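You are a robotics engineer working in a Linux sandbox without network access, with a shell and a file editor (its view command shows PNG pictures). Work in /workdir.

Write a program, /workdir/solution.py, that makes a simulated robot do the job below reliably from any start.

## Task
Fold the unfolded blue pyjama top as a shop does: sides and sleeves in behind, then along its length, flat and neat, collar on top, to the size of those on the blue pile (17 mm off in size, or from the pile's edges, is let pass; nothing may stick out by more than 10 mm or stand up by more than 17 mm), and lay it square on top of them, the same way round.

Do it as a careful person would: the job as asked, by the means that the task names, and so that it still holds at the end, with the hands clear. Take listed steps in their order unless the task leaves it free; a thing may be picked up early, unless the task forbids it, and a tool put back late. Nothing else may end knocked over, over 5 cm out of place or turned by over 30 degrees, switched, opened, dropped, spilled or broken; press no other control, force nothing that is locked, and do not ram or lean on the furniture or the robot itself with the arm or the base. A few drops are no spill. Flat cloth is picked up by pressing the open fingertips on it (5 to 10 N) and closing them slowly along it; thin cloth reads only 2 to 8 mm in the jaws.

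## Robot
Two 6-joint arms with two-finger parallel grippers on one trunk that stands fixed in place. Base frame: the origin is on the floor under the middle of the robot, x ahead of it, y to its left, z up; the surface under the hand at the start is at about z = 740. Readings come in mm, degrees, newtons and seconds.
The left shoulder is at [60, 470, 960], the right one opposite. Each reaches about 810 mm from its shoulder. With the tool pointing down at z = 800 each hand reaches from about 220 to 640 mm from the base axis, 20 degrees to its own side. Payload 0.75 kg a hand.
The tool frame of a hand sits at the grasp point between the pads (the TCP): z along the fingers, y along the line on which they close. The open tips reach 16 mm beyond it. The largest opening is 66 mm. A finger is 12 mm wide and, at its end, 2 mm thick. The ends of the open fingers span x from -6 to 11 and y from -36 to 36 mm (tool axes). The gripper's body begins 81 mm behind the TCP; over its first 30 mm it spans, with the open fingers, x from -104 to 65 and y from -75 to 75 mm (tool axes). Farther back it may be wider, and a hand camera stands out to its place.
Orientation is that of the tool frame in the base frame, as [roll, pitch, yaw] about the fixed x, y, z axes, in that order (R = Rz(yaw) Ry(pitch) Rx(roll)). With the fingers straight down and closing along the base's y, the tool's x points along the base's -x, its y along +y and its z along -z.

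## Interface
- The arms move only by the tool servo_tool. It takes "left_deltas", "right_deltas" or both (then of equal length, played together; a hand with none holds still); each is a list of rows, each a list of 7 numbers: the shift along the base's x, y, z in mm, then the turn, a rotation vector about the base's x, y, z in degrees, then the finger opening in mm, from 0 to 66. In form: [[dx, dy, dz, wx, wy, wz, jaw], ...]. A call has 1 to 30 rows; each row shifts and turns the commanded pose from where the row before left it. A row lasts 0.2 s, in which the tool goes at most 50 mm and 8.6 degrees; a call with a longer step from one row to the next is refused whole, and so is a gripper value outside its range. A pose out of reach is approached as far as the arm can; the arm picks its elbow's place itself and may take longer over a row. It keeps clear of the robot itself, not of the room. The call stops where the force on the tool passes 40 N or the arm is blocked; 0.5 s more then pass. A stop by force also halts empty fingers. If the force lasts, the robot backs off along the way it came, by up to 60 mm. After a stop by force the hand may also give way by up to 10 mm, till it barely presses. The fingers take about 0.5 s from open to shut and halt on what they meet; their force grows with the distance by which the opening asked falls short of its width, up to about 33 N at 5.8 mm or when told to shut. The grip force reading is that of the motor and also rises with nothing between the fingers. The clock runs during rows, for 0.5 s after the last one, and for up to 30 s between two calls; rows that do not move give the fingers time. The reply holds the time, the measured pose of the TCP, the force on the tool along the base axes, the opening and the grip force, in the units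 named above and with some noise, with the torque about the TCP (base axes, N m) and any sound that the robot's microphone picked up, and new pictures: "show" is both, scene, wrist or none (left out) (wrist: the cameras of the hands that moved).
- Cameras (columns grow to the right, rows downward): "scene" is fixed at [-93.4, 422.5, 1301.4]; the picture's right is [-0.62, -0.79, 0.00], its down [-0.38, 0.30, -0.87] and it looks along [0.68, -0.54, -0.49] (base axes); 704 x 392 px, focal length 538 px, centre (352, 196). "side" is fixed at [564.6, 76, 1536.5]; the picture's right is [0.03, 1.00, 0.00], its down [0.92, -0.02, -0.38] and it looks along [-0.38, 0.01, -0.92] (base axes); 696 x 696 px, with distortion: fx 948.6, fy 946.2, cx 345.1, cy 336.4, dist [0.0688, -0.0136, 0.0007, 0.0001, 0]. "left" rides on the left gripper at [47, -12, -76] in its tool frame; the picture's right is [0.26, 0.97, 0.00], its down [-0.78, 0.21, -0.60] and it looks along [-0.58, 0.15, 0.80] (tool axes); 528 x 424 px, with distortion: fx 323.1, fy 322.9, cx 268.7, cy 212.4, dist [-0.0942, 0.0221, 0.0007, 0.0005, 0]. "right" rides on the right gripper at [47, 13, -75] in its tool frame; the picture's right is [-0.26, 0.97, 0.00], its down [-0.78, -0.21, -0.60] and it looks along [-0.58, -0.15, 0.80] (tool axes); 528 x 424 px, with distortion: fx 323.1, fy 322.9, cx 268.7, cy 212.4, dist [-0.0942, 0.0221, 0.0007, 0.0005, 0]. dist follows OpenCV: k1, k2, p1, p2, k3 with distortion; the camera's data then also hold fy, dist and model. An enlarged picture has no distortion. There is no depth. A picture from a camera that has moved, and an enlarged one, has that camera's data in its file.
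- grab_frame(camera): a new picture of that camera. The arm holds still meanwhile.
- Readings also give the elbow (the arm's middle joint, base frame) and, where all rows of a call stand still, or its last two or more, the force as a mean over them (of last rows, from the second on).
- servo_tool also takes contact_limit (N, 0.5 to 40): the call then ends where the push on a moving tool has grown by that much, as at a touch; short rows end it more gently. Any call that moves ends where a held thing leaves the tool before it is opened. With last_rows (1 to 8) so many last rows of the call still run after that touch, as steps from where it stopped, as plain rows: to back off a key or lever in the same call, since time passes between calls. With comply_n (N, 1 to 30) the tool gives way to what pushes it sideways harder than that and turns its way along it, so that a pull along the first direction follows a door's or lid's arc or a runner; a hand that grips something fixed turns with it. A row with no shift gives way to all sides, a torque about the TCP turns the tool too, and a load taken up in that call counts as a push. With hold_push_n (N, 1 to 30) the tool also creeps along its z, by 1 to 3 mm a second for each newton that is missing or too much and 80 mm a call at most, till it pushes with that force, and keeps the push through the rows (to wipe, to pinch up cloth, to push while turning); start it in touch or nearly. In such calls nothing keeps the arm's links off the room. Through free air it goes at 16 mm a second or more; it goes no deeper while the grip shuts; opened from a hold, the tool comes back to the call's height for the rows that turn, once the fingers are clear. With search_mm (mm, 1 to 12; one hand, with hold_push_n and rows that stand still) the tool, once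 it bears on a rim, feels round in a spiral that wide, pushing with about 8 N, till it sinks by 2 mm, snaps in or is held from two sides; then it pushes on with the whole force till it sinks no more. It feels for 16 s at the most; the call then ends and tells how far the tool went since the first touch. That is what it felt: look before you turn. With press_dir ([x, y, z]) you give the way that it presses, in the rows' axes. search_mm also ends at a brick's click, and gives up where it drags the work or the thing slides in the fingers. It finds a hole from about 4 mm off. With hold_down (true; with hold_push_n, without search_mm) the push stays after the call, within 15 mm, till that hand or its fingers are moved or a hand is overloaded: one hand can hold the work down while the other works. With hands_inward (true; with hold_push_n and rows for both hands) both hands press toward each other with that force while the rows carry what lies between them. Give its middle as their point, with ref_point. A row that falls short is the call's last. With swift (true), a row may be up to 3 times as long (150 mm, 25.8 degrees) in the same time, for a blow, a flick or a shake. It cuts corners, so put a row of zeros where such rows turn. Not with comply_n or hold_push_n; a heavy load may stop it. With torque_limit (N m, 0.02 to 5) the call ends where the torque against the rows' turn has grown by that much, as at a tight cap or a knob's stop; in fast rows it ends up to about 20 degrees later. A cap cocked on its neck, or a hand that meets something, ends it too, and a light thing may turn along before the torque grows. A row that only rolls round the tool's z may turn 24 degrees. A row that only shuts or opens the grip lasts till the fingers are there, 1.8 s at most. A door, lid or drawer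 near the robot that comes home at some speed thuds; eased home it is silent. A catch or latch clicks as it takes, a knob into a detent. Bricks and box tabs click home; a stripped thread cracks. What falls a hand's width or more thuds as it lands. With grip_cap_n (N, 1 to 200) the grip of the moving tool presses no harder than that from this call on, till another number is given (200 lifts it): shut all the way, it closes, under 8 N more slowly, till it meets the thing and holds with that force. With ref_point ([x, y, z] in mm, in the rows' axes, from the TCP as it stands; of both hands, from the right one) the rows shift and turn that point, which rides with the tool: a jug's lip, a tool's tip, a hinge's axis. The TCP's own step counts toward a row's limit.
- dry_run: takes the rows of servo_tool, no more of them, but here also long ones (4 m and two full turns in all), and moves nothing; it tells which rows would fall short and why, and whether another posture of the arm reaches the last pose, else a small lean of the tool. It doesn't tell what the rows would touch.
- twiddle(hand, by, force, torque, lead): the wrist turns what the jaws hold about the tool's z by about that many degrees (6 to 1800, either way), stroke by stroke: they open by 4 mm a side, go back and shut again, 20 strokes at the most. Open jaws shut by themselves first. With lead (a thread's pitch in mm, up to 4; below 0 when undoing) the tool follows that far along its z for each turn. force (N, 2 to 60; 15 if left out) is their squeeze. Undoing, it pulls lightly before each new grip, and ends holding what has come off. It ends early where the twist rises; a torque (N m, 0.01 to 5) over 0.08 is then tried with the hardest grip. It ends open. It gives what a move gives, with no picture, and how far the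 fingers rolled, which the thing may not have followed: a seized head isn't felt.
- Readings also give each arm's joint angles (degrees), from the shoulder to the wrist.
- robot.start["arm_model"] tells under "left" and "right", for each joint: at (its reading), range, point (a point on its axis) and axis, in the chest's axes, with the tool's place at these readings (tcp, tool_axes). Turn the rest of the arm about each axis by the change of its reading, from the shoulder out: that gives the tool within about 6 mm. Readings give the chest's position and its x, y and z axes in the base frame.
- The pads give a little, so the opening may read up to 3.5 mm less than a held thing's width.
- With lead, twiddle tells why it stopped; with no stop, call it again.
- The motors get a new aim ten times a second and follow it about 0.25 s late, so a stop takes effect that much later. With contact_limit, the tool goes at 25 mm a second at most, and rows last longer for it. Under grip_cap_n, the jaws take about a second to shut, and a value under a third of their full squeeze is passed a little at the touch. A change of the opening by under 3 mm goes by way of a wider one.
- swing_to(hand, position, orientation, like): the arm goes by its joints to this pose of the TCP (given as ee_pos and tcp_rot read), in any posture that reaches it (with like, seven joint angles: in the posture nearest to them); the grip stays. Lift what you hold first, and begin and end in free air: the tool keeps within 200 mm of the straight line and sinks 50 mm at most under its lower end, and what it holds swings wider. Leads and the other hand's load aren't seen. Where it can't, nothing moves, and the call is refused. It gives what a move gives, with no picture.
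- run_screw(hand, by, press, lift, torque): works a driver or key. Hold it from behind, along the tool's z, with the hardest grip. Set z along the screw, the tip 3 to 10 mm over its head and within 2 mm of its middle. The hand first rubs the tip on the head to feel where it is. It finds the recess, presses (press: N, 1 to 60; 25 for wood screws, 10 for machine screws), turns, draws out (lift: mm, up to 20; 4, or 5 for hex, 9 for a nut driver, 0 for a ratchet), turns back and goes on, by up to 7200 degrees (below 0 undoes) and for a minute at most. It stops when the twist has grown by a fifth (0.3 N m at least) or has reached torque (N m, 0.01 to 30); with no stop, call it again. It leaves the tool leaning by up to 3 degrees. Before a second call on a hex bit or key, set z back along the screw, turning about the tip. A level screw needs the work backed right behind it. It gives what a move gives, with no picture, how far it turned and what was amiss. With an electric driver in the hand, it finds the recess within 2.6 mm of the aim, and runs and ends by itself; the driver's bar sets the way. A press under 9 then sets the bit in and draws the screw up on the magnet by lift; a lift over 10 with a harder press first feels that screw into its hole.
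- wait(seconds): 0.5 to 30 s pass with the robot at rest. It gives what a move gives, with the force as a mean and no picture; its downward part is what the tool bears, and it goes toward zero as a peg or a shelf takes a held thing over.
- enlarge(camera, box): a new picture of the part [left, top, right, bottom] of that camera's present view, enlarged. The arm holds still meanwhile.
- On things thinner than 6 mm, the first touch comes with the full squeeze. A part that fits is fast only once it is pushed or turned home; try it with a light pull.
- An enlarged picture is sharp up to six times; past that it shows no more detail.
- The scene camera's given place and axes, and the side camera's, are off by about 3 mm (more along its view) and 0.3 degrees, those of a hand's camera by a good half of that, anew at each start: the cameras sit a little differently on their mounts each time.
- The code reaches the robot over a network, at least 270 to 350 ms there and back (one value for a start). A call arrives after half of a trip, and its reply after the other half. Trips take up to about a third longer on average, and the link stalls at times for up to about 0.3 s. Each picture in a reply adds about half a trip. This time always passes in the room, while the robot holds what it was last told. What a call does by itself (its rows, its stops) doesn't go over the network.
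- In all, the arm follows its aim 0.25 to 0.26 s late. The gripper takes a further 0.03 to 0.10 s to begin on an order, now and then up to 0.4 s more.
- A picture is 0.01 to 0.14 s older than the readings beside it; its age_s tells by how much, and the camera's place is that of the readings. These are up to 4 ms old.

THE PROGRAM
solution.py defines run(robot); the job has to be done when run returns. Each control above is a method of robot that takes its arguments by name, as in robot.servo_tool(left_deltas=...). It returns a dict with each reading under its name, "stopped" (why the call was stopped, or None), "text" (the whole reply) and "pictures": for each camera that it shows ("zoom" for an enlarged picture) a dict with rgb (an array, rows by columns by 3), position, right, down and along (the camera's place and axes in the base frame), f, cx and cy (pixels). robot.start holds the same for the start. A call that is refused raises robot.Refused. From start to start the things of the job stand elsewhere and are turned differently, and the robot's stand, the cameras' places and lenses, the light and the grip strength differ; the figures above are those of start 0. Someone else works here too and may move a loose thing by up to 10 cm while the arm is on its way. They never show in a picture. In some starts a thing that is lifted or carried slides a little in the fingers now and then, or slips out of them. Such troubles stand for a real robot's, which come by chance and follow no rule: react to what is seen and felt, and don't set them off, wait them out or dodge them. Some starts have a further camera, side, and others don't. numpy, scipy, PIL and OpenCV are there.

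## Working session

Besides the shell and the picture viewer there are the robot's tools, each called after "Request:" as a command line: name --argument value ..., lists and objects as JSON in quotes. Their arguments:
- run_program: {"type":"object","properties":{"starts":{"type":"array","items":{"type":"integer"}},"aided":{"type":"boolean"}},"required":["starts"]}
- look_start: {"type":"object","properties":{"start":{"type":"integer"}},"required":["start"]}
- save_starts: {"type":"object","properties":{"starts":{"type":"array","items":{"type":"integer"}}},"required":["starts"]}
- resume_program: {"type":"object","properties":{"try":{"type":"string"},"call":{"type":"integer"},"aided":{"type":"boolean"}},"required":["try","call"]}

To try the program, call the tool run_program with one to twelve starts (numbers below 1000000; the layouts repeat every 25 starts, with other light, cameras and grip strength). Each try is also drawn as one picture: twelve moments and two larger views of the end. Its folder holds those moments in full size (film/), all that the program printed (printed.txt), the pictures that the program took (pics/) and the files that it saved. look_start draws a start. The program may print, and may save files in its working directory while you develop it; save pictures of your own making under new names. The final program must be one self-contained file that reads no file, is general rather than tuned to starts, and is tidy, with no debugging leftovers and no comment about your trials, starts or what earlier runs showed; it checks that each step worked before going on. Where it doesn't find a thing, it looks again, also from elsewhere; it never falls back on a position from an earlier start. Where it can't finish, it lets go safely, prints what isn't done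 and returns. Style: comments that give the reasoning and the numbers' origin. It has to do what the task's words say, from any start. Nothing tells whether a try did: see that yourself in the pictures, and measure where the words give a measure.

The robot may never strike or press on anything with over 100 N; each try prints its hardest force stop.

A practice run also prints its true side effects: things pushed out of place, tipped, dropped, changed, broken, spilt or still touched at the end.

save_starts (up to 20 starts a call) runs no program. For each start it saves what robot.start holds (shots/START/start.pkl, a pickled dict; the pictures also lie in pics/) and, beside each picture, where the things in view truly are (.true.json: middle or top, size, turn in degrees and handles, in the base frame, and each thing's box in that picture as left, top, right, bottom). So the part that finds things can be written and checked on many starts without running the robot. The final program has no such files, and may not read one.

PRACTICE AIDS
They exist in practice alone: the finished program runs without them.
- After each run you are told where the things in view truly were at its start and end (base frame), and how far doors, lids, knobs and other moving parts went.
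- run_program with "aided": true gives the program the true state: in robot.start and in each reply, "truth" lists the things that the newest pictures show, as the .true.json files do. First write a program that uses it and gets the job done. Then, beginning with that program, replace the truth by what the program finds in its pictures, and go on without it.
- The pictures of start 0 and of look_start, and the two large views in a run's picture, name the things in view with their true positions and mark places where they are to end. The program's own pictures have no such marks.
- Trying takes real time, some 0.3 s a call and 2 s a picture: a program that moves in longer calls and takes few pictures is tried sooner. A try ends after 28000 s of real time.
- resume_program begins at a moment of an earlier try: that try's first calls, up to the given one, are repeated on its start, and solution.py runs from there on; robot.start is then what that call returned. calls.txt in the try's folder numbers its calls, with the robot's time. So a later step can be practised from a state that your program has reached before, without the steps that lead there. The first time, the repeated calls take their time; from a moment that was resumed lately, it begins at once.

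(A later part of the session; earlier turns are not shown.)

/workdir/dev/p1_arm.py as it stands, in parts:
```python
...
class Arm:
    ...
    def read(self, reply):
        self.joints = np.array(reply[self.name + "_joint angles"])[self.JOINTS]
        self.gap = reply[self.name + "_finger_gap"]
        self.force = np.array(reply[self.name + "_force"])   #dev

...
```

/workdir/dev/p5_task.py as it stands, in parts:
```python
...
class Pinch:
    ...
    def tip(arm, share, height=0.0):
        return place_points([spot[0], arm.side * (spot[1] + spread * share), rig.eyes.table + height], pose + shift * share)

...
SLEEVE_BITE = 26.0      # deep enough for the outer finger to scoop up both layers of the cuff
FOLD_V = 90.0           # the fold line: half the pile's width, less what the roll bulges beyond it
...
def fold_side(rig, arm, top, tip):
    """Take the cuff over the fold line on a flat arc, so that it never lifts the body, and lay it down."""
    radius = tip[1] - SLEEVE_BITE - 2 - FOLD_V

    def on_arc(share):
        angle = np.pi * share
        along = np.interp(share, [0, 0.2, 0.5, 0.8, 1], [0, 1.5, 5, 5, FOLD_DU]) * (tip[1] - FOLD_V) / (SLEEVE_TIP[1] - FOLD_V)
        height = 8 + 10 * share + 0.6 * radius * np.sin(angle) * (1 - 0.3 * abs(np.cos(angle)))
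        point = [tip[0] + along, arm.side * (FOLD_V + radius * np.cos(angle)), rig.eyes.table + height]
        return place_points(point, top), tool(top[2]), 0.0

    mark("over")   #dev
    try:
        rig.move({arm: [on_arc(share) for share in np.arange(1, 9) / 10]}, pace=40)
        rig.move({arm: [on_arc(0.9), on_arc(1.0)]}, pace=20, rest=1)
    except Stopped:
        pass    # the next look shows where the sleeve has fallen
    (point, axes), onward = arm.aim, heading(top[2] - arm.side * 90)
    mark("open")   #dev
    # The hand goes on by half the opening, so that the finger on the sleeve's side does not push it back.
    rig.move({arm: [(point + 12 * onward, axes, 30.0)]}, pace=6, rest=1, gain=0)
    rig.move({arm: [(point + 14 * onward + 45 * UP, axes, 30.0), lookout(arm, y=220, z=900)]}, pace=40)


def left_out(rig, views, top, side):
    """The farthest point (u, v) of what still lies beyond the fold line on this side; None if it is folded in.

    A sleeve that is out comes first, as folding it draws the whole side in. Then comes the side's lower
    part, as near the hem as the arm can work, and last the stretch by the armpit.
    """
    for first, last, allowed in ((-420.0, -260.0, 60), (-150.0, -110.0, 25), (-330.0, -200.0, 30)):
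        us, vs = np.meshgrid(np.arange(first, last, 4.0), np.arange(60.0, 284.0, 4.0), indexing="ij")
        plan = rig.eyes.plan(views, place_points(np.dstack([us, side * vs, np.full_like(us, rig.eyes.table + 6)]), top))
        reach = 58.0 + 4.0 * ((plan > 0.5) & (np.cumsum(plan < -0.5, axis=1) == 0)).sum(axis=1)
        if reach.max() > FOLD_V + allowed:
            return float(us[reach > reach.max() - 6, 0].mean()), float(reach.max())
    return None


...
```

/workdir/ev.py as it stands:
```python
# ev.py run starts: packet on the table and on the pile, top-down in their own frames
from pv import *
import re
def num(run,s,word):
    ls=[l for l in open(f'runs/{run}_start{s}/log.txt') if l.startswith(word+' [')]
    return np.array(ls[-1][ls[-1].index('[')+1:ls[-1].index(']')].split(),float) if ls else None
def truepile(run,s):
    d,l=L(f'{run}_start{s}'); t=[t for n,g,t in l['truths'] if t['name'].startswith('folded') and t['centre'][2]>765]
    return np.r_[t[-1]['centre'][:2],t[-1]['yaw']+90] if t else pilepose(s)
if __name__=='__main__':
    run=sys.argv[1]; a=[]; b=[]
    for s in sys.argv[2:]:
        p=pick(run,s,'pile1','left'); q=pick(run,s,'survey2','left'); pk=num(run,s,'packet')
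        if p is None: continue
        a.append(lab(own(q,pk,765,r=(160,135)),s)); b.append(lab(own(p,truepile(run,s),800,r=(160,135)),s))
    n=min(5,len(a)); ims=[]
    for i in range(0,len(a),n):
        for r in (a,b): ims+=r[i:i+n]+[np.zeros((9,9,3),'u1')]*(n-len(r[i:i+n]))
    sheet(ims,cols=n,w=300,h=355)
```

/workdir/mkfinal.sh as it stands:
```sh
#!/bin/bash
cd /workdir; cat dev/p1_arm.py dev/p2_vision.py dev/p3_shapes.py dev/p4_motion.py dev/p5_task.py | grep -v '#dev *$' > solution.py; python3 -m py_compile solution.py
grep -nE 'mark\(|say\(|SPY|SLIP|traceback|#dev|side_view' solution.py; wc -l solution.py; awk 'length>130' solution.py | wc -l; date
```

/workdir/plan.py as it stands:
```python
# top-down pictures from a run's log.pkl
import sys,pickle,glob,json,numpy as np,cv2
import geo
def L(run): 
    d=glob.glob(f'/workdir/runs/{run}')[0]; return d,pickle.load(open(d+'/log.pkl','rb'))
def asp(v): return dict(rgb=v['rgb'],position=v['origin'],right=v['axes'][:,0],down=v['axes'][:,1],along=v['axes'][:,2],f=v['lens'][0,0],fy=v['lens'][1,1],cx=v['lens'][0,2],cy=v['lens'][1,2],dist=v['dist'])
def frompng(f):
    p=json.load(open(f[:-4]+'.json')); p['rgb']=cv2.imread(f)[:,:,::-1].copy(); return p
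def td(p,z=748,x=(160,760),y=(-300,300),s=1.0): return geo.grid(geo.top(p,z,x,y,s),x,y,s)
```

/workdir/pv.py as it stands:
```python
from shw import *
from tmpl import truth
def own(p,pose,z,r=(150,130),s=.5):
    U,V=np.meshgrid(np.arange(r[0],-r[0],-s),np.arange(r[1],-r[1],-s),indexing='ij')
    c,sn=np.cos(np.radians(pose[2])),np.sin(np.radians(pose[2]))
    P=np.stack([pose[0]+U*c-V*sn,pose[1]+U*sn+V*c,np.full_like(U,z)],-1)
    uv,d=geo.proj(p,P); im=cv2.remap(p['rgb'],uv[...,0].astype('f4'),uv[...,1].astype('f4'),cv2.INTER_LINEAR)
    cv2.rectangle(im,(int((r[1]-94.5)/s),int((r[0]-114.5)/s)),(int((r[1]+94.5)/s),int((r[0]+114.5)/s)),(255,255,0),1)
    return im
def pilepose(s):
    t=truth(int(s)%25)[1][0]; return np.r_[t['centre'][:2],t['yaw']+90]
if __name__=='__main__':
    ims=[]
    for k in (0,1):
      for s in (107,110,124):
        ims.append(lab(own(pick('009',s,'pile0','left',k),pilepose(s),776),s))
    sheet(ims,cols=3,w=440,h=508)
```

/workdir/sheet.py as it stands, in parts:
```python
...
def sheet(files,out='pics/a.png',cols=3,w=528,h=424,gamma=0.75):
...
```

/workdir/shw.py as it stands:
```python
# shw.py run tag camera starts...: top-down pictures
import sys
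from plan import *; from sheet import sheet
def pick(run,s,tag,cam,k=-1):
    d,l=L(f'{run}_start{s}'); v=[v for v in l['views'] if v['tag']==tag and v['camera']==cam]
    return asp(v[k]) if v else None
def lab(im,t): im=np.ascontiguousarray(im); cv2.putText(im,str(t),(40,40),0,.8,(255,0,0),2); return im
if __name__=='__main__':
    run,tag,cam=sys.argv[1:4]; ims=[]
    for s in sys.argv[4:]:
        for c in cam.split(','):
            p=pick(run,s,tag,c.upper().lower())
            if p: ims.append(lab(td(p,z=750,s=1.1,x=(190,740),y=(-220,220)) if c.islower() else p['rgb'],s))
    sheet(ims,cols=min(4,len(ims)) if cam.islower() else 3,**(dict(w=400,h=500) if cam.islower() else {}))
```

Request:
run_program --starts '[801,804,808,803,805,806,815,810]' --aided true

```text
start 801: the program ran to its end; ended at 227 s after 103 calls; force stops 0; side effects: none; picture: runs/031_start801/film.png
truly, at the start (base frame, mm): unfolded blue pyjama top middle [436.0, -69.0, 742.0], its own corners (two of the hem, then the upper outer ends) [[628.0, 142.0, 742.0], [697.0, -184.0, 742.0], [376.0, -339.0, 743.0], [273.0, 154.0, 742.0]], the middle of its top edge [238.0, -110.0, 742.0], 100% lying open; folded blue pyjama top middle [328.0, 397.0, 771.0], turned -67.0 degrees; folded blue pyjama top middle [325.0, 400.0, 750.0], turned -70.0 degrees
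truly, at the end (base frame, mm): unfolded blue pyjama top middle [307.0, 400.0, 791.0], its own corners (two of the hem, then the upper outer ends) [[353.0, 509.0, 781.0], [447.0, 341.0, 787.0], [333.0, 448.0, 789.0], [270.0, 425.0, 787.0]], the middle of its top edge [409.0, 434.0, 783.0], 32% lying open; folded blue pyjama top middle [328.0, 397.0, 771.0], turned -67.0 degrees; folded blue pyjama top middle [325.0, 400.0, 750.0], turned -70.0 degrees; parcel leaflet middle [591.0, 420.0, 873.0], turned 90.0 degrees
truly, parts that move: small brown box back top flap turns from 90 (shut) to 0 (open) degrees: 0 at the start, 0 to 0 on the way, 0 at the end; small brown box right top flap turns from 90 (shut) to 0 (open) degrees: -0 at the start, -0 to -0 on the way, -0 at the end; small brown box left top flap turns from 90 (shut) to 0 (open) degrees: 0 at the start, 0 to 0 on the way, 0 at the end; small brown box front top flap turns from 90 (shut) to 0 (open) degrees: 0 at the start, 0 to 0 on the way, 0 at the end; small brown box left wall turns from 90 (shut) to 0 (open) degrees: 2 at the start, 2 to 2 on the way, 2 at the end; small brown box back wall turns from 90 (shut) to 0 (open) degrees: 178 at the start, 178 to 178 on the way, 178 at the end; small brown box left bottom flap turns from 90 (shut) to 0 (open) degrees: 0 at the start, 0 to 0 on the way, 0 at the end; small brown box back bottom flap turns from 90 (shut) to 0 (open) degrees: 0 at the start, 0 to 0 on the way, 0 at the end
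Not done: laying the top square on the pile (it measures 222 by 220 mm, its edges within 19 mm of the pile's).

start 804: the program ran to its end; ended at 226 s after 103 calls; force stops 0; side effects: none; picture: runs/031_start804/film.png
truly, at the start (base frame, mm): unfolded blue pyjama top middle [414.0, -56.0, 742.0], its own corners (two of the hem, then the upper outer ends) [[601.0, 160.0, 742.0], [678.0, -164.0, 742.0], [362.0, -327.0, 743.0], [244.0, 163.0, 742.0]], the middle of its top edge [217.0, -103.0, 742.0], 100% lying open; folded blue pyjama top middle [335.0, 398.0, 771.0], turned -77.0 degrees; folded blue pyjama top middle [334.0, 407.0, 750.0], turned -80.0 degrees
truly, at the end (base frame, mm): unfolded blue pyjama top middle [318.0, 397.0, 793.0], its own corners (two of the hem, then the upper outer ends) [[395.0, 438.0, 800.0], [423.0, 341.0, 787.0], [347.0, 418.0, 786.0], [292.0, 408.0, 794.0]], the middle of its top edge [427.0, 407.0, 785.0], 30% lying open; folded blue pyjama top middle [335.0, 398.0, 771.0], turned -77.0 degrees; folded blue pyjama top middle [334.0, 407.0, 750.0], turned -80.0 degrees; parcel leaflet middle [591.0, 470.0, 873.0], turned 90.0 degrees
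truly, parts that move: small brown box front top flap turns from 90 (shut) to 0 (open) degrees: 0 at the start, 0 to 0 on the way, 0 at the end; small brown box left top flap turns from 90 (shut) to 0 (open) degrees: 0 at the start, 0 to 0 on the way, 0 at the end; small brown box back top flap turns from 90 (shut) to 0 (open) degrees: 0 at the start, 0 to 0 on the way, 0 at the end; small brown box right top flap turns from 90 (shut) to 0 (open) degrees: -0 at the start, -0 to -0 on the way, -0 at the end; small brown box left wall turns from 90 (shut) to 0 (open) degrees: 2 at the start, 2 to 2 on the way, 2 at the end; small brown box back wall turns from 90 (shut) to 0 (open) degrees: 178 at the start, 178 to 178 on the way, 178 at the end; small brown box back bottom flap turns from 90 (shut) to 0 (open) degrees: 0 at the start, 0 to 0 on the way, 0 at the end; small brown box front bottom flap turns from 90 (shut) to 0 (open) degrees: 0 at the start, 0 to 0 on the way, 0 at the end
Not done: laying the top square on the pile (it measures 220 by 213 mm, its edges within 15 mm of the pile's).

start 808: the program ran to its end; ended at 227 s after 103 calls; force stops 0; side effects: none; picture: runs/031_start808/film.png
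truly, at the start (base frame, mm): unfolded blue pyjama top middle [429.0, -53.0, 742.0], its own corners (two of the hem, then the upper outer ends) [[643.0, 136.0, 742.0], [676.0, -195.0, 742.0], [341.0, -315.0, 743.0], [289.0, 187.0, 743.0]], the middle of its top edge [227.0, -73.0, 742.0], 100% lying open; folded blue pyjama top middle [386.0, 369.0, 771.0], turned -97.0 degrees; folded blue pyjama top middle [385.0, 366.0, 750.0], turned -100.0 degrees
truly, at the end (base frame, mm): unfolded blue pyjama top middle [365.0, 368.0, 792.0], its own corners (two of the hem, then the upper outer ends) [[466.0, 422.0, 791.0], [437.0, 266.0, 785.0], [403.0, 395.0, 787.0], [349.0, 415.0, 787.0]], the middle of its top edge [477.0, 340.0, 783.0], 31% lying open; folded blue pyjama top middle [387.0, 369.0, 771.0], turned -97.0 degrees; folded blue pyjama top middle [385.0, 366.0, 750.0], turned -100.0 degrees; parcel leaflet middle [641.0, 420.0, 873.0], turned 90.0 degrees
truly, parts that move: small brown box left top flap turns from 90 (shut) to 0 (open) degrees: 0 at the start, 0 to 0 on the way, 0 at the end; small brown box front top flap turns from 90 (shut) to 0 (open) degrees: 0 at the start, 0 to 0 on the way, 0 at the end; small brown box back top flap turns from 90 (shut) to 0 (open) degrees: 0 at the start, 0 to 0 on the way, 0 at the end; small brown box right top flap turns from 90 (shut) to 0 (open) degrees: -0 at the start, -0 to -0 on the way, -0 at the end; small brown box back wall turns from 90 (shut) to 0 (open) degrees: 178 at the start, 178 to 178 on the way, 178 at the end; small brown box left wall turns from 90 (shut) to 0 (open) degrees: 2 at the start, 2 to 2 on the way, 2 at the end; small brown box back bottom flap turns from 90 (shut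) to 0 (open) degrees: 0 at the start, 0 to 0 on the way, 0 at the end
Not done: laying the top square on the pile (it measures 226 by 211 mm, its edges within 16 mm of the pile's).

start 803: the program ran to its end; ended at 232 s after 102 calls; force stops 0; side effects: none; picture: runs/031_start803/film.png
truly, at the start (base frame, mm): unfolded blue pyjama top middle [467.0, -88.0, 742.0], its own corners (two of the hem, then the upper outer ends) [[709.0, 63.0, 742.0], [687.0, -269.0, 742.0], [336.0, -332.0, 743.0], [369.0, 171.0, 743.0]], the middle of its top edge [264.0, -75.0, 742.0], 100% lying open; folded blue pyjama top middle [356.0, 378.0, 771.0], turned -82.0 degrees; folded blue pyjama top middle [356.0, 386.0, 750.0], turned -84.0 degrees
truly, at the end (base frame, mm): unfolded blue pyjama top middle [336.0, 376.0, 793.0], its own corners (two of the hem, then the upper outer ends) [[409.0, 445.0, 787.0], [423.0, 309.0, 787.0], [377.0, 425.0, 801.0], [358.0, 334.0, 788.0]], the middle of its top edge [446.0, 380.0, 783.0], 28% lying open; folded blue pyjama top middle [356.0, 378.0, 771.0], turned -82.0 degrees; folded blue pyjama top middle [356.0, 386.0, 750.0], turned -84.0 degrees; parcel leaflet middle [641.0, 420.0, 873.0], turned 90.0 degrees
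truly, parts that move: small brown box back top flap turns from 90 (shut) to 0 (open) degrees: 0 at the start, 0 to 0 on the way, 0 at the end; small brown box front top flap turns from 90 (shut) to 0 (open) degrees: 0 at the start, 0 to 0 on the way, 0 at the end; small brown box right top flap turns from 90 (shut) to 0 (open) degrees: -0 at the start, -0 to -0 on the way, -0 at the end; small brown box left top flap turns from 90 (shut) to 0 (open) degrees: 0 at the start, 0 to 0 on the way, 0 at the end; small brown box back wall turns from 90 (shut) to 0 (open) degrees: 178 at the start, 178 to 178 on the way, 178 at the end; small brown box left wall turns from 90 (shut) to 0 (open) degrees: 2 at the start, 2 to 2 on the way, 2 at the end; small brown box back bottom flap turns from 90 (shut) to 0 (open) degrees: 0 at the start, 0 to 0 on the way, 0 at the end
The folded top lies on the pile: it measures 228 by 189 mm, its edges within 13 mm of the pile's.

start 805: the program ran to its end; ended at 220 s after 98 calls; force stops 0; side effects: none; picture: runs/031_start805/film.png
truly, at the start (base frame, mm): unfolded blue pyjama top middle [416.0, -10.0, 742.0], its own corners (two of the hem, then the upper outer ends) [[628.0, 181.0, 742.0], [664.0, -150.0, 742.0], [331.0, -272.0, 742.0], [275.0, 229.0, 743.0]], the middle of its top edge [214.0, -32.0, 742.0], 100% lying open; folded blue pyjama top middle [323.0, 401.0, 771.0], turned -70.0 degrees; folded blue pyjama top middle [321.0, 405.0, 750.0], turned -73.0 degrees; parcel leaflet middle [591.0, 470.0, 873.0], turned 90.0 degrees
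truly, at the end (base frame, mm): unfolded blue pyjama top middle [307.0, 394.0, 791.0], its own corners (two of the hem, then the upper outer ends) [[382.0, 468.0, 786.0], [360.0, 290.0, 742.0], [331.0, 362.0, 787.0], [339.0, 374.0, 787.0]], the middle of its top edge [407.0, 457.0, 786.0], 33% lying open; folded blue pyjama top middle [323.0, 401.0, 771.0], turned -70.0 degrees; folded blue pyjama top middle [321.0, 405.0, 750.0], turned -73.0 degrees; parcel leaflet middle [591.0, 470.0, 873.0], turned 90.0 degrees
truly, parts that move: small brown box back top flap turns from 90 (shut) to 0 (open) degrees: 0 at the start, 0 to 0 on the way, 0 at the end; small brown box right top flap turns from 90 (shut) to 0 (open) degrees: -0 at the start, -0 to -0 on the way, -0 at the end; small brown box left top flap turns from 90 (shut) to 0 (open) degrees: 0 at the start, 0 to 0 on the way, 0 at the end; small brown box front top flap turns from 90 (shut) to 0 (open) degrees: 0 at the start, 0 to 0 on the way, 0 at the end; small brown box left wall turns from 90 (shut) to 0 (open) degrees: 2 at the start, 2 to 2 on the way, 2 at the end; small brown box back wall turns from 90 (shut) to 0 (open) degrees: 178 at the start, 178 to 178 on the way, 178 at the end; small brown box left bottom flap turns from 90 (shut) to 0 (open) degrees: 0 at the start, 0 to 0 on the way, 0 at the end; small brown box back bottom flap turns from 90 (shut) to 0 (open) degrees: 0 at the start, 0 to 0 on the way, 0 at the end
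Not done: laying the top square on the pile (it measures 221 by 220 mm, its edges within 20 mm of the pile's).

start 806: the program ran to its end; ended at 163 s after 80 calls; force stops 0; side effects: none; picture: runs/031_start806/film.png
truly, at the start (base frame, mm): unfolded blue pyjama top middle [432.0, -68.0, 742.0], its own corners (two of the hem, then the upper outer ends) [[646.0, 121.0, 742.0], [679.0, -210.0, 742.0], [343.0, -330.0, 743.0], [292.0, 172.0, 743.0]], the middle of its top edge [230.0, -88.0, 742.0], 100% lying open; folded blue pyjama top middle [356.0, 394.0, 771.0], turned -96.0 degrees; folded blue pyjama top middle [354.0, 392.0, 750.0], turned -99.0 degrees
truly, at the end (base frame, mm): unfolded blue pyjama top middle [484.0, -26.0, 747.0], its own corners (two of the hem, then the upper outer ends) [[705.0, 74.0, 758.0], [698.0, -113.0, 756.0], [362.0, 29.0, 747.0], [408.0, -51.0, 752.0]], the middle of its top edge [286.0, -27.0, 742.0], 57% lying open; folded blue pyjama top middle [356.0, 394.0, 771.0], turned -96.0 degrees; folded blue pyjama top middle [354.0, 392.0, 750.0], turned -99.0 degrees; parcel leaflet middle [641.0, 420.0, 873.0], turned 90.0 degrees
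truly, parts that move: small brown box left top flap turns from 90 (shut) to 0 (open) degrees: 0 at the start, 0 to 0 on the way, 0 at the end; small brown box front top flap turns from 90 (shut) to 0 (open) degrees: 0 at the start, 0 to 0 on the way, 0 at the end; small brown box back top flap turns from 90 (shut) to 0 (open) degrees: 0 at the start, 0 to 0 on the way, 0 at the end; small brown box right top flap turns from 90 (shut) to 0 (open) degrees: -0 at the start, -0 to -0 on the way, -0 at the end; small brown box left wall turns from 90 (shut) to 0 (open) degrees: 2 at the start, 2 to 2 on the way, 2 at the end; small brown box back wall turns from 90 (shut) to 0 (open) degrees: 178 at the start, 178 to 178 on the way, 178 at the end; small brown box back bottom flap turns from 90 (shut) to 0 (open) degrees: 0 at the start, 0 to 0 on the way, 0 at the end; small brown box left bottom flap turns from 90 (shut) to 0 (open) degrees: 0 at the start, 0 to 0 on the way, 0 at the end
Not done: folding the sides in; folding along the length; laying the top square on the pile (a side could not be folded in).

start 815: the program ran to its end; ended at 175 s after 76 calls; force stops 0; side effects: none; picture: runs/031_start815/film.png
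truly, at the start (base frame, mm): unfolded blue pyjama top middle [429.0, -21.0, 742.0], its own corners (two of the hem, then the upper outer ends) [[633.0, 178.0, 742.0], [683.0, -151.0, 742.0], [353.0, -288.0, 743.0], [277.0, 211.0, 743.0]], the middle of its top edge [228.0, -52.0, 742.0], 100% lying open; folded blue pyjama top middle [330.0, 440.0, 771.0], turned -83.0 degrees; folded blue pyjama top middle [330.0, 447.0, 750.0], turned -85.0 degrees
truly, at the end (base frame, mm): unfolded blue pyjama top middle [317.0, 433.0, 793.0], its own corners (two of the hem, then the upper outer ends) [[388.0, 519.0, 788.0], [411.0, 367.0, 787.0], [357.0, 485.0, 796.0], [347.0, 386.0, 787.0]], the middle of its top edge [428.0, 448.0, 783.0], 28% lying open; folded blue pyjama top middle [330.0, 440.0, 771.0], turned -83.0 degrees; folded blue pyjama top middle [330.0, 447.0, 750.0], turned -85.0 degrees; parcel leaflet middle [591.0, 470.0, 873.0], turned 90.0 degrees
truly, parts that move: small brown box back top flap turns from 90 (shut) to 0 (open) degrees: 0 at the start, 0 to 0 on the way, 0 at the end; small brown box right top flap turns from 90 (shut) to 0 (open) degrees: -0 at the start, -0 to -0 on the way, -0 at the end; small brown box front top flap turns from 90 (shut) to 0 (open) degrees: 0 at the start, 0 to 0 on the way, 0 at the end; small brown box left top flap turns from 90 (shut) to 0 (open) degrees: 0 at the start, 0 to 0 on the way, 0 at the end; small brown box back wall turns from 90 (shut) to 0 (open) degrees: 178 at the start, 178 to 178 on the way, 178 at the end; small brown box left wall turns from 90 (shut) to 0 (open) degrees: 2 at the start, 2 to 2 on the way, 2 at the end; small brown box back bottom flap turns from 90 (shut)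 to 0 (open) degrees: 0 at the start, 0 to 0 on the way, 0 at the end
The folded top lies on the pile: it measures 225 by 192 mm, its edges within 9 mm of the pile's.

start 810: the program ran to its end; ended at 176 s after 76 calls; force stops 0; side effects: none; picture: runs/031_start810/film.png
truly, at the start (base frame, mm): unfolded blue pyjama top middle [407.0, -57.0, 742.0], its own corners (two of the hem, then the upper outer ends) [[639.0, 109.0, 742.0], [638.0, -224.0, 742.0], [291.0, -309.0, 743.0], [293.0, 195.0, 743.0]], the middle of its top edge [204.0, -57.0, 742.0], 100% lying open; folded blue pyjama top middle [343.0, 382.0, 771.0], turned -89.0 degrees; folded blue pyjama top middle [342.0, 385.0, 750.0], turned -92.0 degrees; parcel leaflet middle [591.0, 470.0, 873.0], turned 90.0 degrees
truly, at the end (base frame, mm): unfolded blue pyjama top middle [327.0, 384.0, 794.0], its own corners (two of the hem, then the upper outer ends) [[420.0, 456.0, 789.0], [420.0, 306.0, 787.0], [375.0, 424.0, 798.0], [324.0, 355.0, 787.0]], the middle of its top edge [433.0, 386.0, 786.0], 27% lying open; folded blue pyjama top middle [343.0, 382.0, 771.0], turned -89.0 degrees; folded blue pyjama top middle [342.0, 385.0, 750.0], turned -92.0 degrees; parcel leaflet middle [591.0, 470.0, 873.0], turned 90.0 degrees
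truly, parts that move: small brown box back top flap turns from 90 (shut) to 0 (open) degrees: 0 at the start, 0 to 0 on the way, 0 at the end; small brown box right top flap turns from 90 (shut) to 0 (open) degrees: -0 at the start, -0 to -0 on the way, -0 at the end; small brown box front top flap turns from 90 (shut) to 0 (open) degrees: 0 at the start, 0 to 0 on the way, 0 at the end; small brown box left top flap turns from 90 (shut) to 0 (open) degrees: 0 at the start, 0 to 0 on the way, 0 at the end; small brown box back wall turns from 90 (shut) to 0 (open) degrees: 178 at the start, 178 to 178 on the way, 178 at the end; small brown box left wall turns from 90 (shut) to 0 (open) degrees: 2 at the start, 2 to 2 on the way, 2 at the end; small brown box back bottom flap turns from 90 (shut) to 0 (open) degrees: 0 at the start, 0 to 0 on the way, 0 at the end; small brown box left bottom flap turns from 90 (shut) to 0 (open) degrees: 0 at the start, 0 to 0 on the way, 0 at the end
The folded top lies on the pile: it measures 221 by 197 mm, its edges within 10 mm of the pile's.
```

```bash
cd /workdir && for s in 801 804 808 805 806; do echo $s $(grep -E '^(outermost|strip|packet)' runs/031_start$s/log.txt | sed 's/outermost//; s/\.0//g' | tr -s ' '| tr '\n' ' '); done; python3 - <<'EOF'
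from ev import *
ims=[]
for k in (0,-1):
  for s in (801,804,808,805,806):
    sq=num('031',s,'squared'); ims.append(lab(own(pick('031',s,'survey1','left',k),np.r_[sq[0]-215,sq[1],sq[2]],750,r=(250,190),s=1.),s))
sheet(ims,cols=5,w=304,h=400)
EOF
```

```text
801 [None, (-288, 154)] [(-124, 130)] [None] strip [711.3 -47. 1.4 112.1 109.2 88.1 116.2 81.1 90.5] packet [419. -58.5 4.5 222.8 224.5]
804 [None, (-132, 166)] [(-320, 134)] [None] strip [716.4 -53.4 -2.2 89. 108.4 98.8 72.4 79.5 88.4] packet [417.8 -36.5 1.9 219.3 198.5]
808 [None, (-288, 154)] [(-132, 118)] [None] strip [711.4 -37. 1. 116.2 104.4 98.7 77.8 85.9 87.4] packet [416.2 -31.4 3.8 222.8 203. ]
805 [(-132, 166), None] [None] strip [714.9 -27.2 0.2 83.1 86.7 88.3 85.4 102.4 123.7] packet [417.6 -46.8 1.6 224.3 216.5] packet [421.8 -50.8 -1.6 226.1 216.6]
806 [None, (-132, 130)] [(-266, 122)] [(-132, 130)] [(-257.1666666666667, 122)] [(-132, 122)]
```

View /workdir/pics/a.png

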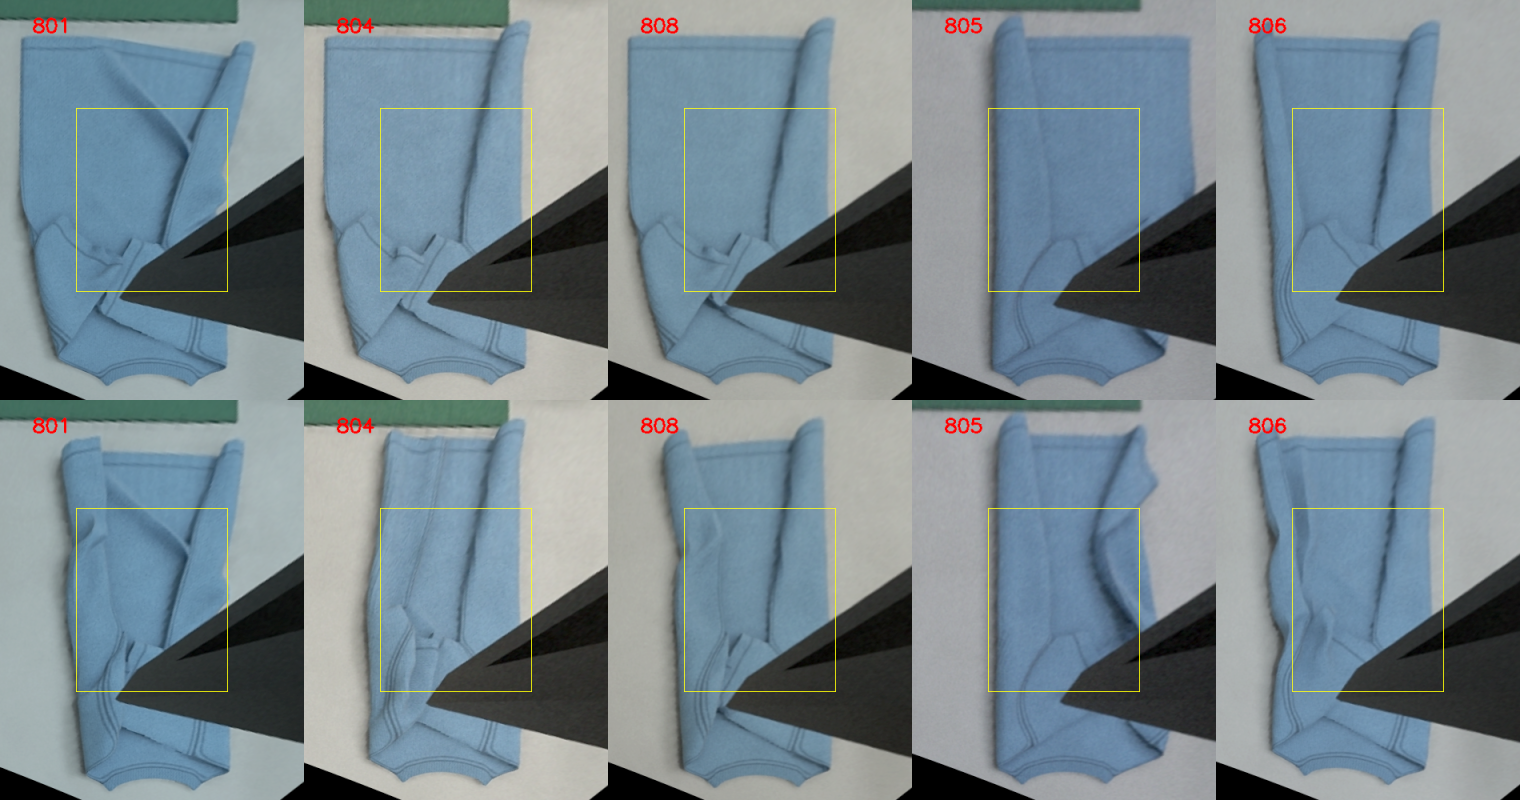

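```bash
cd /workdir && python3 - <<'EOF'
p='dev/p5_task.py'; t=open(p).read()
def rep(a,b):
    global t
    assert t.count(a)==1,(t.count(a),a)
    t=t.replace(a,b)
rep('''    radius = tip[1] - SLEEVE_BITE - 2 - FOLD_V
''','''    line = FOLD_V - np.interp(tip[1], [170, 230], [18, 0])      # a narrow flap unrolls a little when it is let go
    radius = tip[1] - SLEEVE_BITE - 2 - line
''')
rep("arm.side * (FOLD_V + radius * np.cos(angle))","arm.side * (line + radius * np.cos(angle))")
rep("((-420.0, -260.0, 60), (-150.0, -110.0, 25), (-330.0, -200.0, 30))","((-420.0, -260.0, 50), (-150.0, -110.0, 25), (-330.0, -200.0, 25))")
open(p,'w').write(t)
v=open('dev/var.py').read()
v=v[:v.index("DO={801")]+"DO={826:'sleeve2',829:'sleeve2',833:'sleeve2',830:'sleeve3',831:'sleeve4',835:'sleeve3'}\n"
open('dev/var.py','w').write(v)
EOF
./mk.sh p5_task var && python3 fake.py 5 x x| tail -12 | head -3; grep -l ', 114.0\|, 106.0' runs/02[689]_start*/log.txt
```

```text
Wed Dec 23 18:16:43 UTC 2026
Not done: laying the top square on the pile (the top does not lie neatly on the pile).
5 [591, 420] 
   reach (0, 'l', (594, 149, 823), (-22, 75, -81)) 
runs/029_start757/log.txt
runs/029_start758/log.txt
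```

Request:
run_program --starts '[826,829,833,830,831,835]' --aided true

```text
start 826: the program ran to its end; ended at 217 s after 101 calls; force stops 0; side effects: none; picture: runs/032_start826/film.png
truly, at the start (base frame, mm): unfolded blue pyjama top middle [436.0, -69.0, 742.0], its own corners (two of the hem, then the upper outer ends) [[628.0, 142.0, 742.0], [697.0, -184.0, 742.0], [376.0, -339.0, 743.0], [273.0, 154.0, 742.0]], the middle of its top edge [238.0, -110.0, 742.0], 100% lying open; folded blue pyjama top middle [328.0, 397.0, 771.0], turned -67.0 degrees; folded blue pyjama top middle [325.0, 400.0, 750.0], turned -70.0 degrees; parcel leaflet middle [591.0, 420.0, 873.0], turned 90.0 degrees
truly, at the end (base frame, mm): unfolded blue pyjama top middle [481.0, -60.0, 748.0], its own corners (two of the hem, then the upper outer ends) [[699.0, 25.0, 747.0], [704.0, -145.0, 748.0], [351.0, -24.0, 749.0], [412.0, -48.0, 751.0]], the middle of its top edge [283.0, -70.0, 742.0], 53% lying open; folded blue pyjama top middle [328.0, 397.0, 771.0], turned -67.0 degrees; folded blue pyjama top middle [325.0, 400.0, 750.0], turned -70.0 degrees; parcel leaflet middle [591.0, 420.0, 873.0], turned 90.0 degrees
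truly, parts that move: small brown box back top flap turns from 90 (shut) to 0 (open) degrees: 0 at the start, 0 to 0 on the way, 0 at the end; small brown box right top flap turns from 90 (shut) to 0 (open) degrees: -0 at the start, -0 to -0 on the way, -0 at the end; small brown box left top flap turns from 90 (shut) to 0 (open) degrees: 0 at the start, 0 to 0 on the way, 0 at the end; small brown box front top flap turns from 90 (shut) to 0 (open) degrees: 0 at the start, 0 to 0 on the way, 0 at the end; small brown box left wall turns from 90 (shut) to 0 (open) degrees: 2 at the start, 2 to 2 on the way, 2 at the end; small brown box back wall turns from 90 (shut) to 0 (open) degrees: 178 at the start, 178 to 178 on the way, 178 at the end; small brown box left bottom flap turns from 90 (shut) to 0 (open) degrees: 0 at the start, 0 to 0 on the way, 0 at the end; small brown box back bottom flap turns from 90 (shut) to 0 (open) degrees: 0 at the start, 0 to 0 on the way, 0 at the end
Not done: folding along the length; laying the top square on the pile (the shoulders could not be laid over).

start 829: the program ran to its end; ended at 230 s after 107 calls; force stops 0; side effects: none; picture: runs/032_start829/film.png
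truly, at the start (base frame, mm): unfolded blue pyjama top middle [414.0, -55.0, 742.0], its own corners (two of the hem, then the upper outer ends) [[601.0, 160.0, 742.0], [678.0, -164.0, 742.0], [362.0, -327.0, 743.0], [244.0, 163.0, 742.0]], the middle of its top edge [217.0, -103.0, 742.0], 100% lying open; folded blue pyjama top middle [334.0, 398.0, 771.0], turned -77.0 degrees; folded blue pyjama top middle [334.0, 408.0, 750.0], turned -80.0 degrees
truly, at the end (base frame, mm): unfolded blue pyjama top middle [314.0, 402.0, 795.0], its own corners (two of the hem, then the upper outer ends) [[360.0, 497.0, 783.0], [430.0, 350.0, 788.0], [310.0, 410.0, 799.0], [253.0, 411.0, 791.0]], the middle of its top edge [419.0, 422.0, 790.0], 26% lying open; folded blue pyjama top middle [335.0, 398.0, 771.0], turned -77.0 degrees; folded blue pyjama top middle [334.0, 408.0, 750.0], turned -80.0 degrees; parcel leaflet middle [591.0, 470.0, 873.0], turned 90.0 degrees
truly, parts that move: small brown box front top flap turns from 90 (shut) to 0 (open) degrees: 0 at the start, 0 to 0 on the way, 0 at the end; small brown box left top flap turns from 90 (shut) to 0 (open) degrees: 0 at the start, 0 to 0 on the way, 0 at the end; small brown box back top flap turns from 90 (shut) to 0 (open) degrees: 0 at the start, 0 to 0 on the way, 0 at the end; small brown box right top flap turns from 90 (shut) to 0 (open) degrees: -0 at the start, -0 to -0 on the way, -0 at the end; small brown box back wall turns from 90 (shut) to 0 (open) degrees: 178 at the start, 178 to 178 on the way, 178 at the end; small brown box left wall turns from 90 (shut) to 0 (open) degrees: 2 at the start, 2 to 2 on the way, 2 at the end; small brown box back bottom flap turns from 90 (shut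) to 0 (open) degrees: 0 at the start, 0 to 0 on the way, 0 at the end; small brown box front bottom flap turns from 90 (shut) to 0 (open) degrees: 0 at the start, 0 to 0 on the way, 0 at the end
The folded top lies on the pile: it measures 219 by 188 mm, its edges within 9 mm of the pile's.

start 833: the program ran to its end; ended at 229 s after 103 calls; force stops 0; side effects: none; picture: runs/032_start833/film.png
truly, at the start (base frame, mm): unfolded blue pyjama top middle [429.0, -53.0, 742.0], its own corners (two of the hem, then the upper outer ends) [[643.0, 136.0, 742.0], [676.0, -195.0, 742.0], [341.0, -315.0, 743.0], [289.0, 187.0, 743.0]], the middle of its top edge [227.0, -73.0, 742.0], 100% lying open; folded blue pyjama top middle [386.0, 369.0, 771.0], turned -97.0 degrees; folded blue pyjama top middle [385.0, 366.0, 750.0], turned -100.0 degrees
truly, at the end (base frame, mm): unfolded blue pyjama top middle [364.0, 371.0, 793.0], its own corners (two of the hem, then the upper outer ends) [[457.0, 465.0, 770.0], [424.0, 255.0, 782.0], [412.0, 414.0, 801.0], [345.0, 394.0, 800.0]], the middle of its top edge [474.0, 373.0, 783.0], 29% lying open; folded blue pyjama top middle [386.0, 369.0, 771.0], turned -97.0 degrees; folded blue pyjama top middle [385.0, 366.0, 750.0], turned -100.0 degrees; parcel leaflet middle [641.0, 420.0, 873.0], turned 90.0 degrees
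truly, parts that move: small brown box left top flap turns from 90 (shut) to 0 (open) degrees: 0 at the start, 0 to 0 on the way, 0 at the end; small brown box front top flap turns from 90 (shut) to 0 (open) degrees: 0 at the start, 0 to 0 on the way, 0 at the end; small brown box back top flap turns from 90 (shut) to 0 (open) degrees: 0 at the start, 0 to 0 on the way, 0 at the end; small brown box right top flap turns from 90 (shut) to 0 (open) degrees: -0 at the start, -0 to -0 on the way, -0 at the end; small brown box back wall turns from 90 (shut) to 0 (open) degrees: 178 at the start, 178 to 178 on the way, 178 at the end; small brown box left wall turns from 90 (shut) to 0 (open) degrees: 2 at the start, 2 to 2 on the way, 2 at the end; small brown box back bottom flap turns from 90 (shut) to 0 (open) degrees: 0 at the start, 0 to 0 on the way, 0 at the end
The folded top lies on the pile: it measures 224 by 195 mm, its edges within 11 mm of the pile's.

start 830: the program ran to its end; ended at 221 s after 101 calls; force stops 0; side effects: none; picture: runs/032_start830/film.png
truly, at the start (base frame, mm): unfolded blue pyjama top middle [416.0, -10.0, 742.0], its own corners (two of the hem, then the upper outer ends) [[628.0, 181.0, 742.0], [664.0, -150.0, 742.0], [331.0, -272.0, 742.0], [275.0, 229.0, 743.0]], the middle of its top edge [214.0, -32.0, 742.0], 100% lying open; folded blue pyjama top middle [323.0, 401.0, 771.0], turned -70.0 degrees; folded blue pyjama top middle [321.0, 405.0, 750.0], turned -73.0 degrees; parcel leaflet middle [591.0, 470.0, 873.0], turned 90.0 degrees
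truly, at the end (base frame, mm): unfolded blue pyjama top middle [313.0, 387.0, 790.0], its own corners (two of the hem, then the upper outer ends) [[360.0, 491.0, 786.0], [439.0, 301.0, 752.0], [315.0, 355.0, 799.0], [358.0, 356.0, 798.0]], the middle of its top edge [412.0, 428.0, 783.0], 31% lying open; folded blue pyjama top middle [323.0, 401.0, 771.0], turned -70.0 degrees; folded blue pyjama top middle [321.0, 405.0, 750.0], turned -73.0 degrees; parcel leaflet middle [591.0, 470.0, 873.0], turned 90.0 degrees
truly, parts that move: small brown box back top flap turns from 90 (shut) to 0 (open) degrees: 0 at the start, 0 to 0 on the way, 0 at the end; small brown box right top flap turns from 90 (shut) to 0 (open) degrees: -0 at the start, -0 to -0 on the way, -0 at the end; small brown box front top flap turns from 90 (shut) to 0 (open) degrees: 0 at the start, 0 to 0 on the way, 0 at the end; small brown box left top flap turns from 90 (shut) to 0 (open) degrees: 0 at the start, 0 to 0 on the way, 0 at the end; small brown box left wall turns from 90 (shut) to 0 (open) degrees: 2 at the start, 2 to 2 on the way, 2 at the end; small brown box back wall turns from 90 (shut) to 0 (open) degrees: 178 at the start, 178 to 178 on the way, 178 at the end; small brown box back bottom flap turns from 90 (shut) to 0 (open) degrees: 0 at the start, 0 to 0 on the way, 0 at the end; small brown box left bottom flap turns from 90 (shut) to 0 (open) degrees: 0 at the start, 0 to 0 on the way, 0 at the end
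The folded top lies on the pile: it measures 220 by 200 mm, its edges within 15 mm of the pile's.

start 831: the program ran to its end; ended at 224 s after 103 calls; force stops 0; side effects: none; picture: runs/032_start831/film.png
truly, at the start (base frame, mm): unfolded blue pyjama top middle [432.0, -68.0, 742.0], its own corners (two of the hem, then the upper outer ends) [[646.0, 121.0, 742.0], [679.0, -210.0, 742.0], [343.0, -330.0, 743.0], [292.0, 172.0, 743.0]], the middle of its top edge [230.0, -88.0, 742.0], 100% lying open; folded blue pyjama top middle [356.0, 394.0, 771.0], turned -96.0 degrees; folded blue pyjama top middle [354.0, 392.0, 750.0], turned -99.0 degrees
truly, at the end (base frame, mm): unfolded blue pyjama top middle [345.0, 376.0, 793.0], its own corners (two of the hem, then the upper outer ends) [[380.0, 490.0, 778.0], [434.0, 279.0, 776.0], [373.0, 397.0, 787.0], [333.0, 383.0, 791.0]], the middle of its top edge [451.0, 388.0, 783.0], 29% lying open; folded blue pyjama top middle [356.0, 394.0, 771.0], turned -96.0 degrees; folded blue pyjama top middle [354.0, 392.0, 750.0], turned -99.0 degrees; parcel leaflet middle [641.0, 420.0, 873.0], turned 90.0 degrees
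truly, parts that move: small brown box left top flap turns from 90 (shut) to 0 (open) degrees: 0 at the start, 0 to 0 on the way, 0 at the end; small brown box front top flap turns from 90 (shut) to 0 (open) degrees: 0 at the start, 0 to 0 on the way, 0 at the end; small brown box back top flap turns from 90 (shut) to 0 (open) degrees: 0 at the start, 0 to 0 on the way, 0 at the end; small brown box right top flap turns from 90 (shut) to 0 (open) degrees: -0 at the start, -0 to -0 on the way, -0 at the end; small brown box back wall turns from 90 (shut) to 0 (open) degrees: 178 at the start, 178 to 178 on the way, 178 at the end; small brown box left wall turns from 90 (shut) to 0 (open) degrees: 2 at the start, 2 to 2 on the way, 2 at the end; small brown box back bottom flap turns from 90 (shut) to 0 (open) degrees: 0 at the start, 0 to 0 on the way, 0 at the end
Not done: laying the top square on the pile (it measures 217 by 213 mm, its edges within 31 mm of the pile's).

start 835: the program ran to its end; ended at 236 s after 107 calls; force stops 0; side effects: none; picture: runs/032_start835/film.png
truly, at the start (base frame, mm): unfolded blue pyjama top middle [407.0, -57.0, 742.0], its own corners (two of the hem, then the upper outer ends) [[639.0, 109.0, 742.0], [638.0, -224.0, 742.0], [291.0, -309.0, 743.0], [293.0, 195.0, 743.0]], the middle of its top edge [204.0, -57.0, 742.0], 100% lying open; folded blue pyjama top middle [343.0, 382.0, 771.0], turned -89.0 degrees; folded blue pyjama top middle [342.0, 385.0, 750.0], turned -92.0 degrees
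truly, at the end (base frame, mm): unfolded blue pyjama top middle [326.0, 373.0, 794.0], its own corners (two of the hem, then the upper outer ends) [[394.0, 467.0, 787.0], [384.0, 371.0, 791.0], [315.0, 335.0, 805.0], [354.0, 321.0, 803.0]], the middle of its top edge [435.0, 378.0, 784.0], 28% lying open; folded blue pyjama top middle [343.0, 382.0, 771.0], turned -89.0 degrees; folded blue pyjama top middle [342.0, 385.0, 750.0], turned -92.0 degrees; parcel leaflet middle [591.0, 470.0, 873.0], turned 90.0 degrees
truly, parts that move: small brown box back top flap turns from 90 (shut) to 0 (open) degrees: 0 at the start, 0 to 0 on the way, 0 at the end; small brown box right top flap turns from 90 (shut) to 0 (open) degrees: -0 at the start, -0 to -0 on the way, -0 at the end; small brown box front top flap turns from 90 (shut) to 0 (open) degrees: 0 at the start, 0 to 0 on the way, 0 at the end; small brown box left top flap turns from 90 (shut) to 0 (open) degrees: 0 at the start, 0 to 0 on the way, 0 at the end; small brown box back wall turns from 90 (shut) to 0 (open) degrees: 178 at the start, 178 to 178 on the way, 178 at the end; small brown box left wall turns from 90 (shut) to 0 (open) degrees: 2 at the start, 2 to 2 on the way, 2 at the end; small brown box back bottom flap turns from 90 (shut) to 0 (open) degrees: 0 at the start, 0 to 0 on the way, 0 at the end; small brown box left bottom flap turns from 90 (shut) to 0 (open) degrees: 0 at the start, 0 to 0 on the way, 0 at the end
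The folded top lies on the pile: it measures 220 by 191 mm, its edges within 15 mm of the pile's.
```

```bash
cd /workdir && grep -E '^(outermost|strip|hem|folded|INJ)|hover|STOP|TEXT|raise' runs/032_start826/log.txt | cut -c1-170 | tail -28; python3 - <<'EOF'
from shw import *
d,l=L('032_start826'); V=[v for v in l['views'] if v['tag']=='hover']
print([(v['n'],v['camera']) for v in V])
sheet([lab(v['rgb'],v['n']) for v in V[-6:]],cols=3)
EOF
```

```text
outermost [None, (-280.0, 142.0)]
#35 76.5s rt383 hover hover | l [428.6  82.3 831.3] e=[0.1 0.5 0.6] F=[-3.7  5.1 -0.6] gap=40.0
#36 78.0s rt385 hover hover | l [428.3  82.  778.6] e=[-0.2  0.1 -2.1] F=[-1.   1.6  0.8] gap=40.0
outermost [None]
folded? [710.3 -54.9  -0.6  99.2  87.3  68.4 118.5  88.5  98.3] 0.86 0.07
strip [710.3 -54.9  -0.6  99.2  87.3  68.4 118.5  88.5  98.3]
#46 99.6s rt500 hover hover | l [277.4   8.6 844.2] e=[0.4 0.3 1.3] F=[-2.3  3.7 -0.6] gap=40.9 | r [ 288.2 -139.8  843.3] e=[ 0.8 -0.2  0.4] F=[1.4 0.5 2. ] gap=40.6
#47 101.1s rt503 hover hover | l [275.7   6.1 789.3] e=[-1.2 -2.2  1.4] F=[-0.2 -1.3  1.8] gap=40.9 | r [ 287.5 -139.9  788.5] e=[ 0.2 -0.3  0.6] F=[-0.4  0.1  2.4] gap=4
#51 109.4s rt571 turn_over raise | l [290.6   5.7 796.3] e=[ 105.1    2.  -104.4] F=[-3.3  3.8  0.9] gap=1.0 | r [ 297.6 -135.6  798.3] e=[ 113.4   -2.5 -102.3] F=[-1.3 -
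hem [659.3 -72.   -3.  107.9  89.5] [660.2 -60.2  -0.6 108.8  87.9] -50.0
folded? [721.2 -43.2   3.9  93.4  86.7  66.3 125.5  88.4  97.7] 0.82 0.12
strip [721.2 -43.2   3.9  93.4  86.7  66.3 125.5  88.4  97.7]
#63 137.4s rt661 hover hover | l [282.  -13.7 838.4] e=[-1.6  2.2 -4.6] F=[-1.3  3.9  0.8] gap=41.0 | r [ 304.2 -159.3  841.6] e=[-1.6  0.6 -1.3] F=[0.7 0.8 1.1] gap=40.9
#64 138.9s rt664 hover hover | l [282.9 -16.7 786.8] e=[-0.7 -0.8 -1.1] F=[ 0.1 -1.   0.8] gap=41.0 | r [ 304.3 -160.1  787.6] e=[-1.5 -0.2 -0.4] F=[ 1.  -0.6  2. ] gap=4
#68 147.7s rt728 turn_over raise | l [287.6 -20.2 825.9] e=[104.8   8.2 -74.7] F=[-2.   3.   0.8] gap=0.0 | r [ 306.2 -154.9  820.5] e=[114.3   7.2 -80.2] F=[-1.  -2.7  1
hem [656.1 -74.9   0.8 107.1  91.9] [654.  -57.4   3.9 109.5  87.6] -68.0
folded? [715.6 -38.8   5.8  94.6  82.7  48.8 123.   93.2 112.7] 0.8 0.09
strip [715.6 -38.8   5.8  94.6  82.7  48.8 123.   93.2 112.7]
#80 175.6s rt822 hover hover | l [276.7 -42.6 840.4] e=[-1.5  1.4 -2.5] F=[-1.3  3.7  0.3] gap=41.0 | r [ 312.  -184.8  843.5] e=[ 0.2 -0.9  0.6] F=[0.7 0.  1.2] gap=40.9
#81 177.1s rt825 hover hover | l [277.9 -44.2 788.1] e=[-0.3 -0.2  0.1] F=[ 1.6 -1.5  2. ] gap=41.0 | r [ 311.4 -183.1  787.7] e=[-0.4  0.7 -0.2] F=[1.9 0.8 1.5] gap=40.9
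folded? [719.9 -43.3   7.4  99.5  93.2  66.1 120.   82.6  96.3] 0.85 0.1
strip [719.9 -43.3   7.4  99.5  93.2  66.1 120.   82.6  96.3]
folded? [692.  -62.5   0.3 113.6 106.8  74.2 104.2  74.1  92.6] 0.84 0.07
strip [692.  -62.5   0.3 113.6 106.8  74.2 104.2  74.1  92.6]
hem [674.8 -56.5  -2.9 107.3  91.2] [672.  -59.8   0.3 108.9  90.5] -20.0
folded? [719.2 -54.    1.4 105.   95.   68.  109.8  83.3  98.4] 0.85 0.08
strip [719.2 -54.    1.4 105.   95.   68.  109.8  83.3  98.4]
    raise Trouble("the shoulders could not be laid over")
[(18, 'right'), (18, 'left'), (36, 'left'), (47, 'right'), (47, 'left'), (64, 'right'), (64, 'left'), (81, 'right'), (81, 'left')]
```

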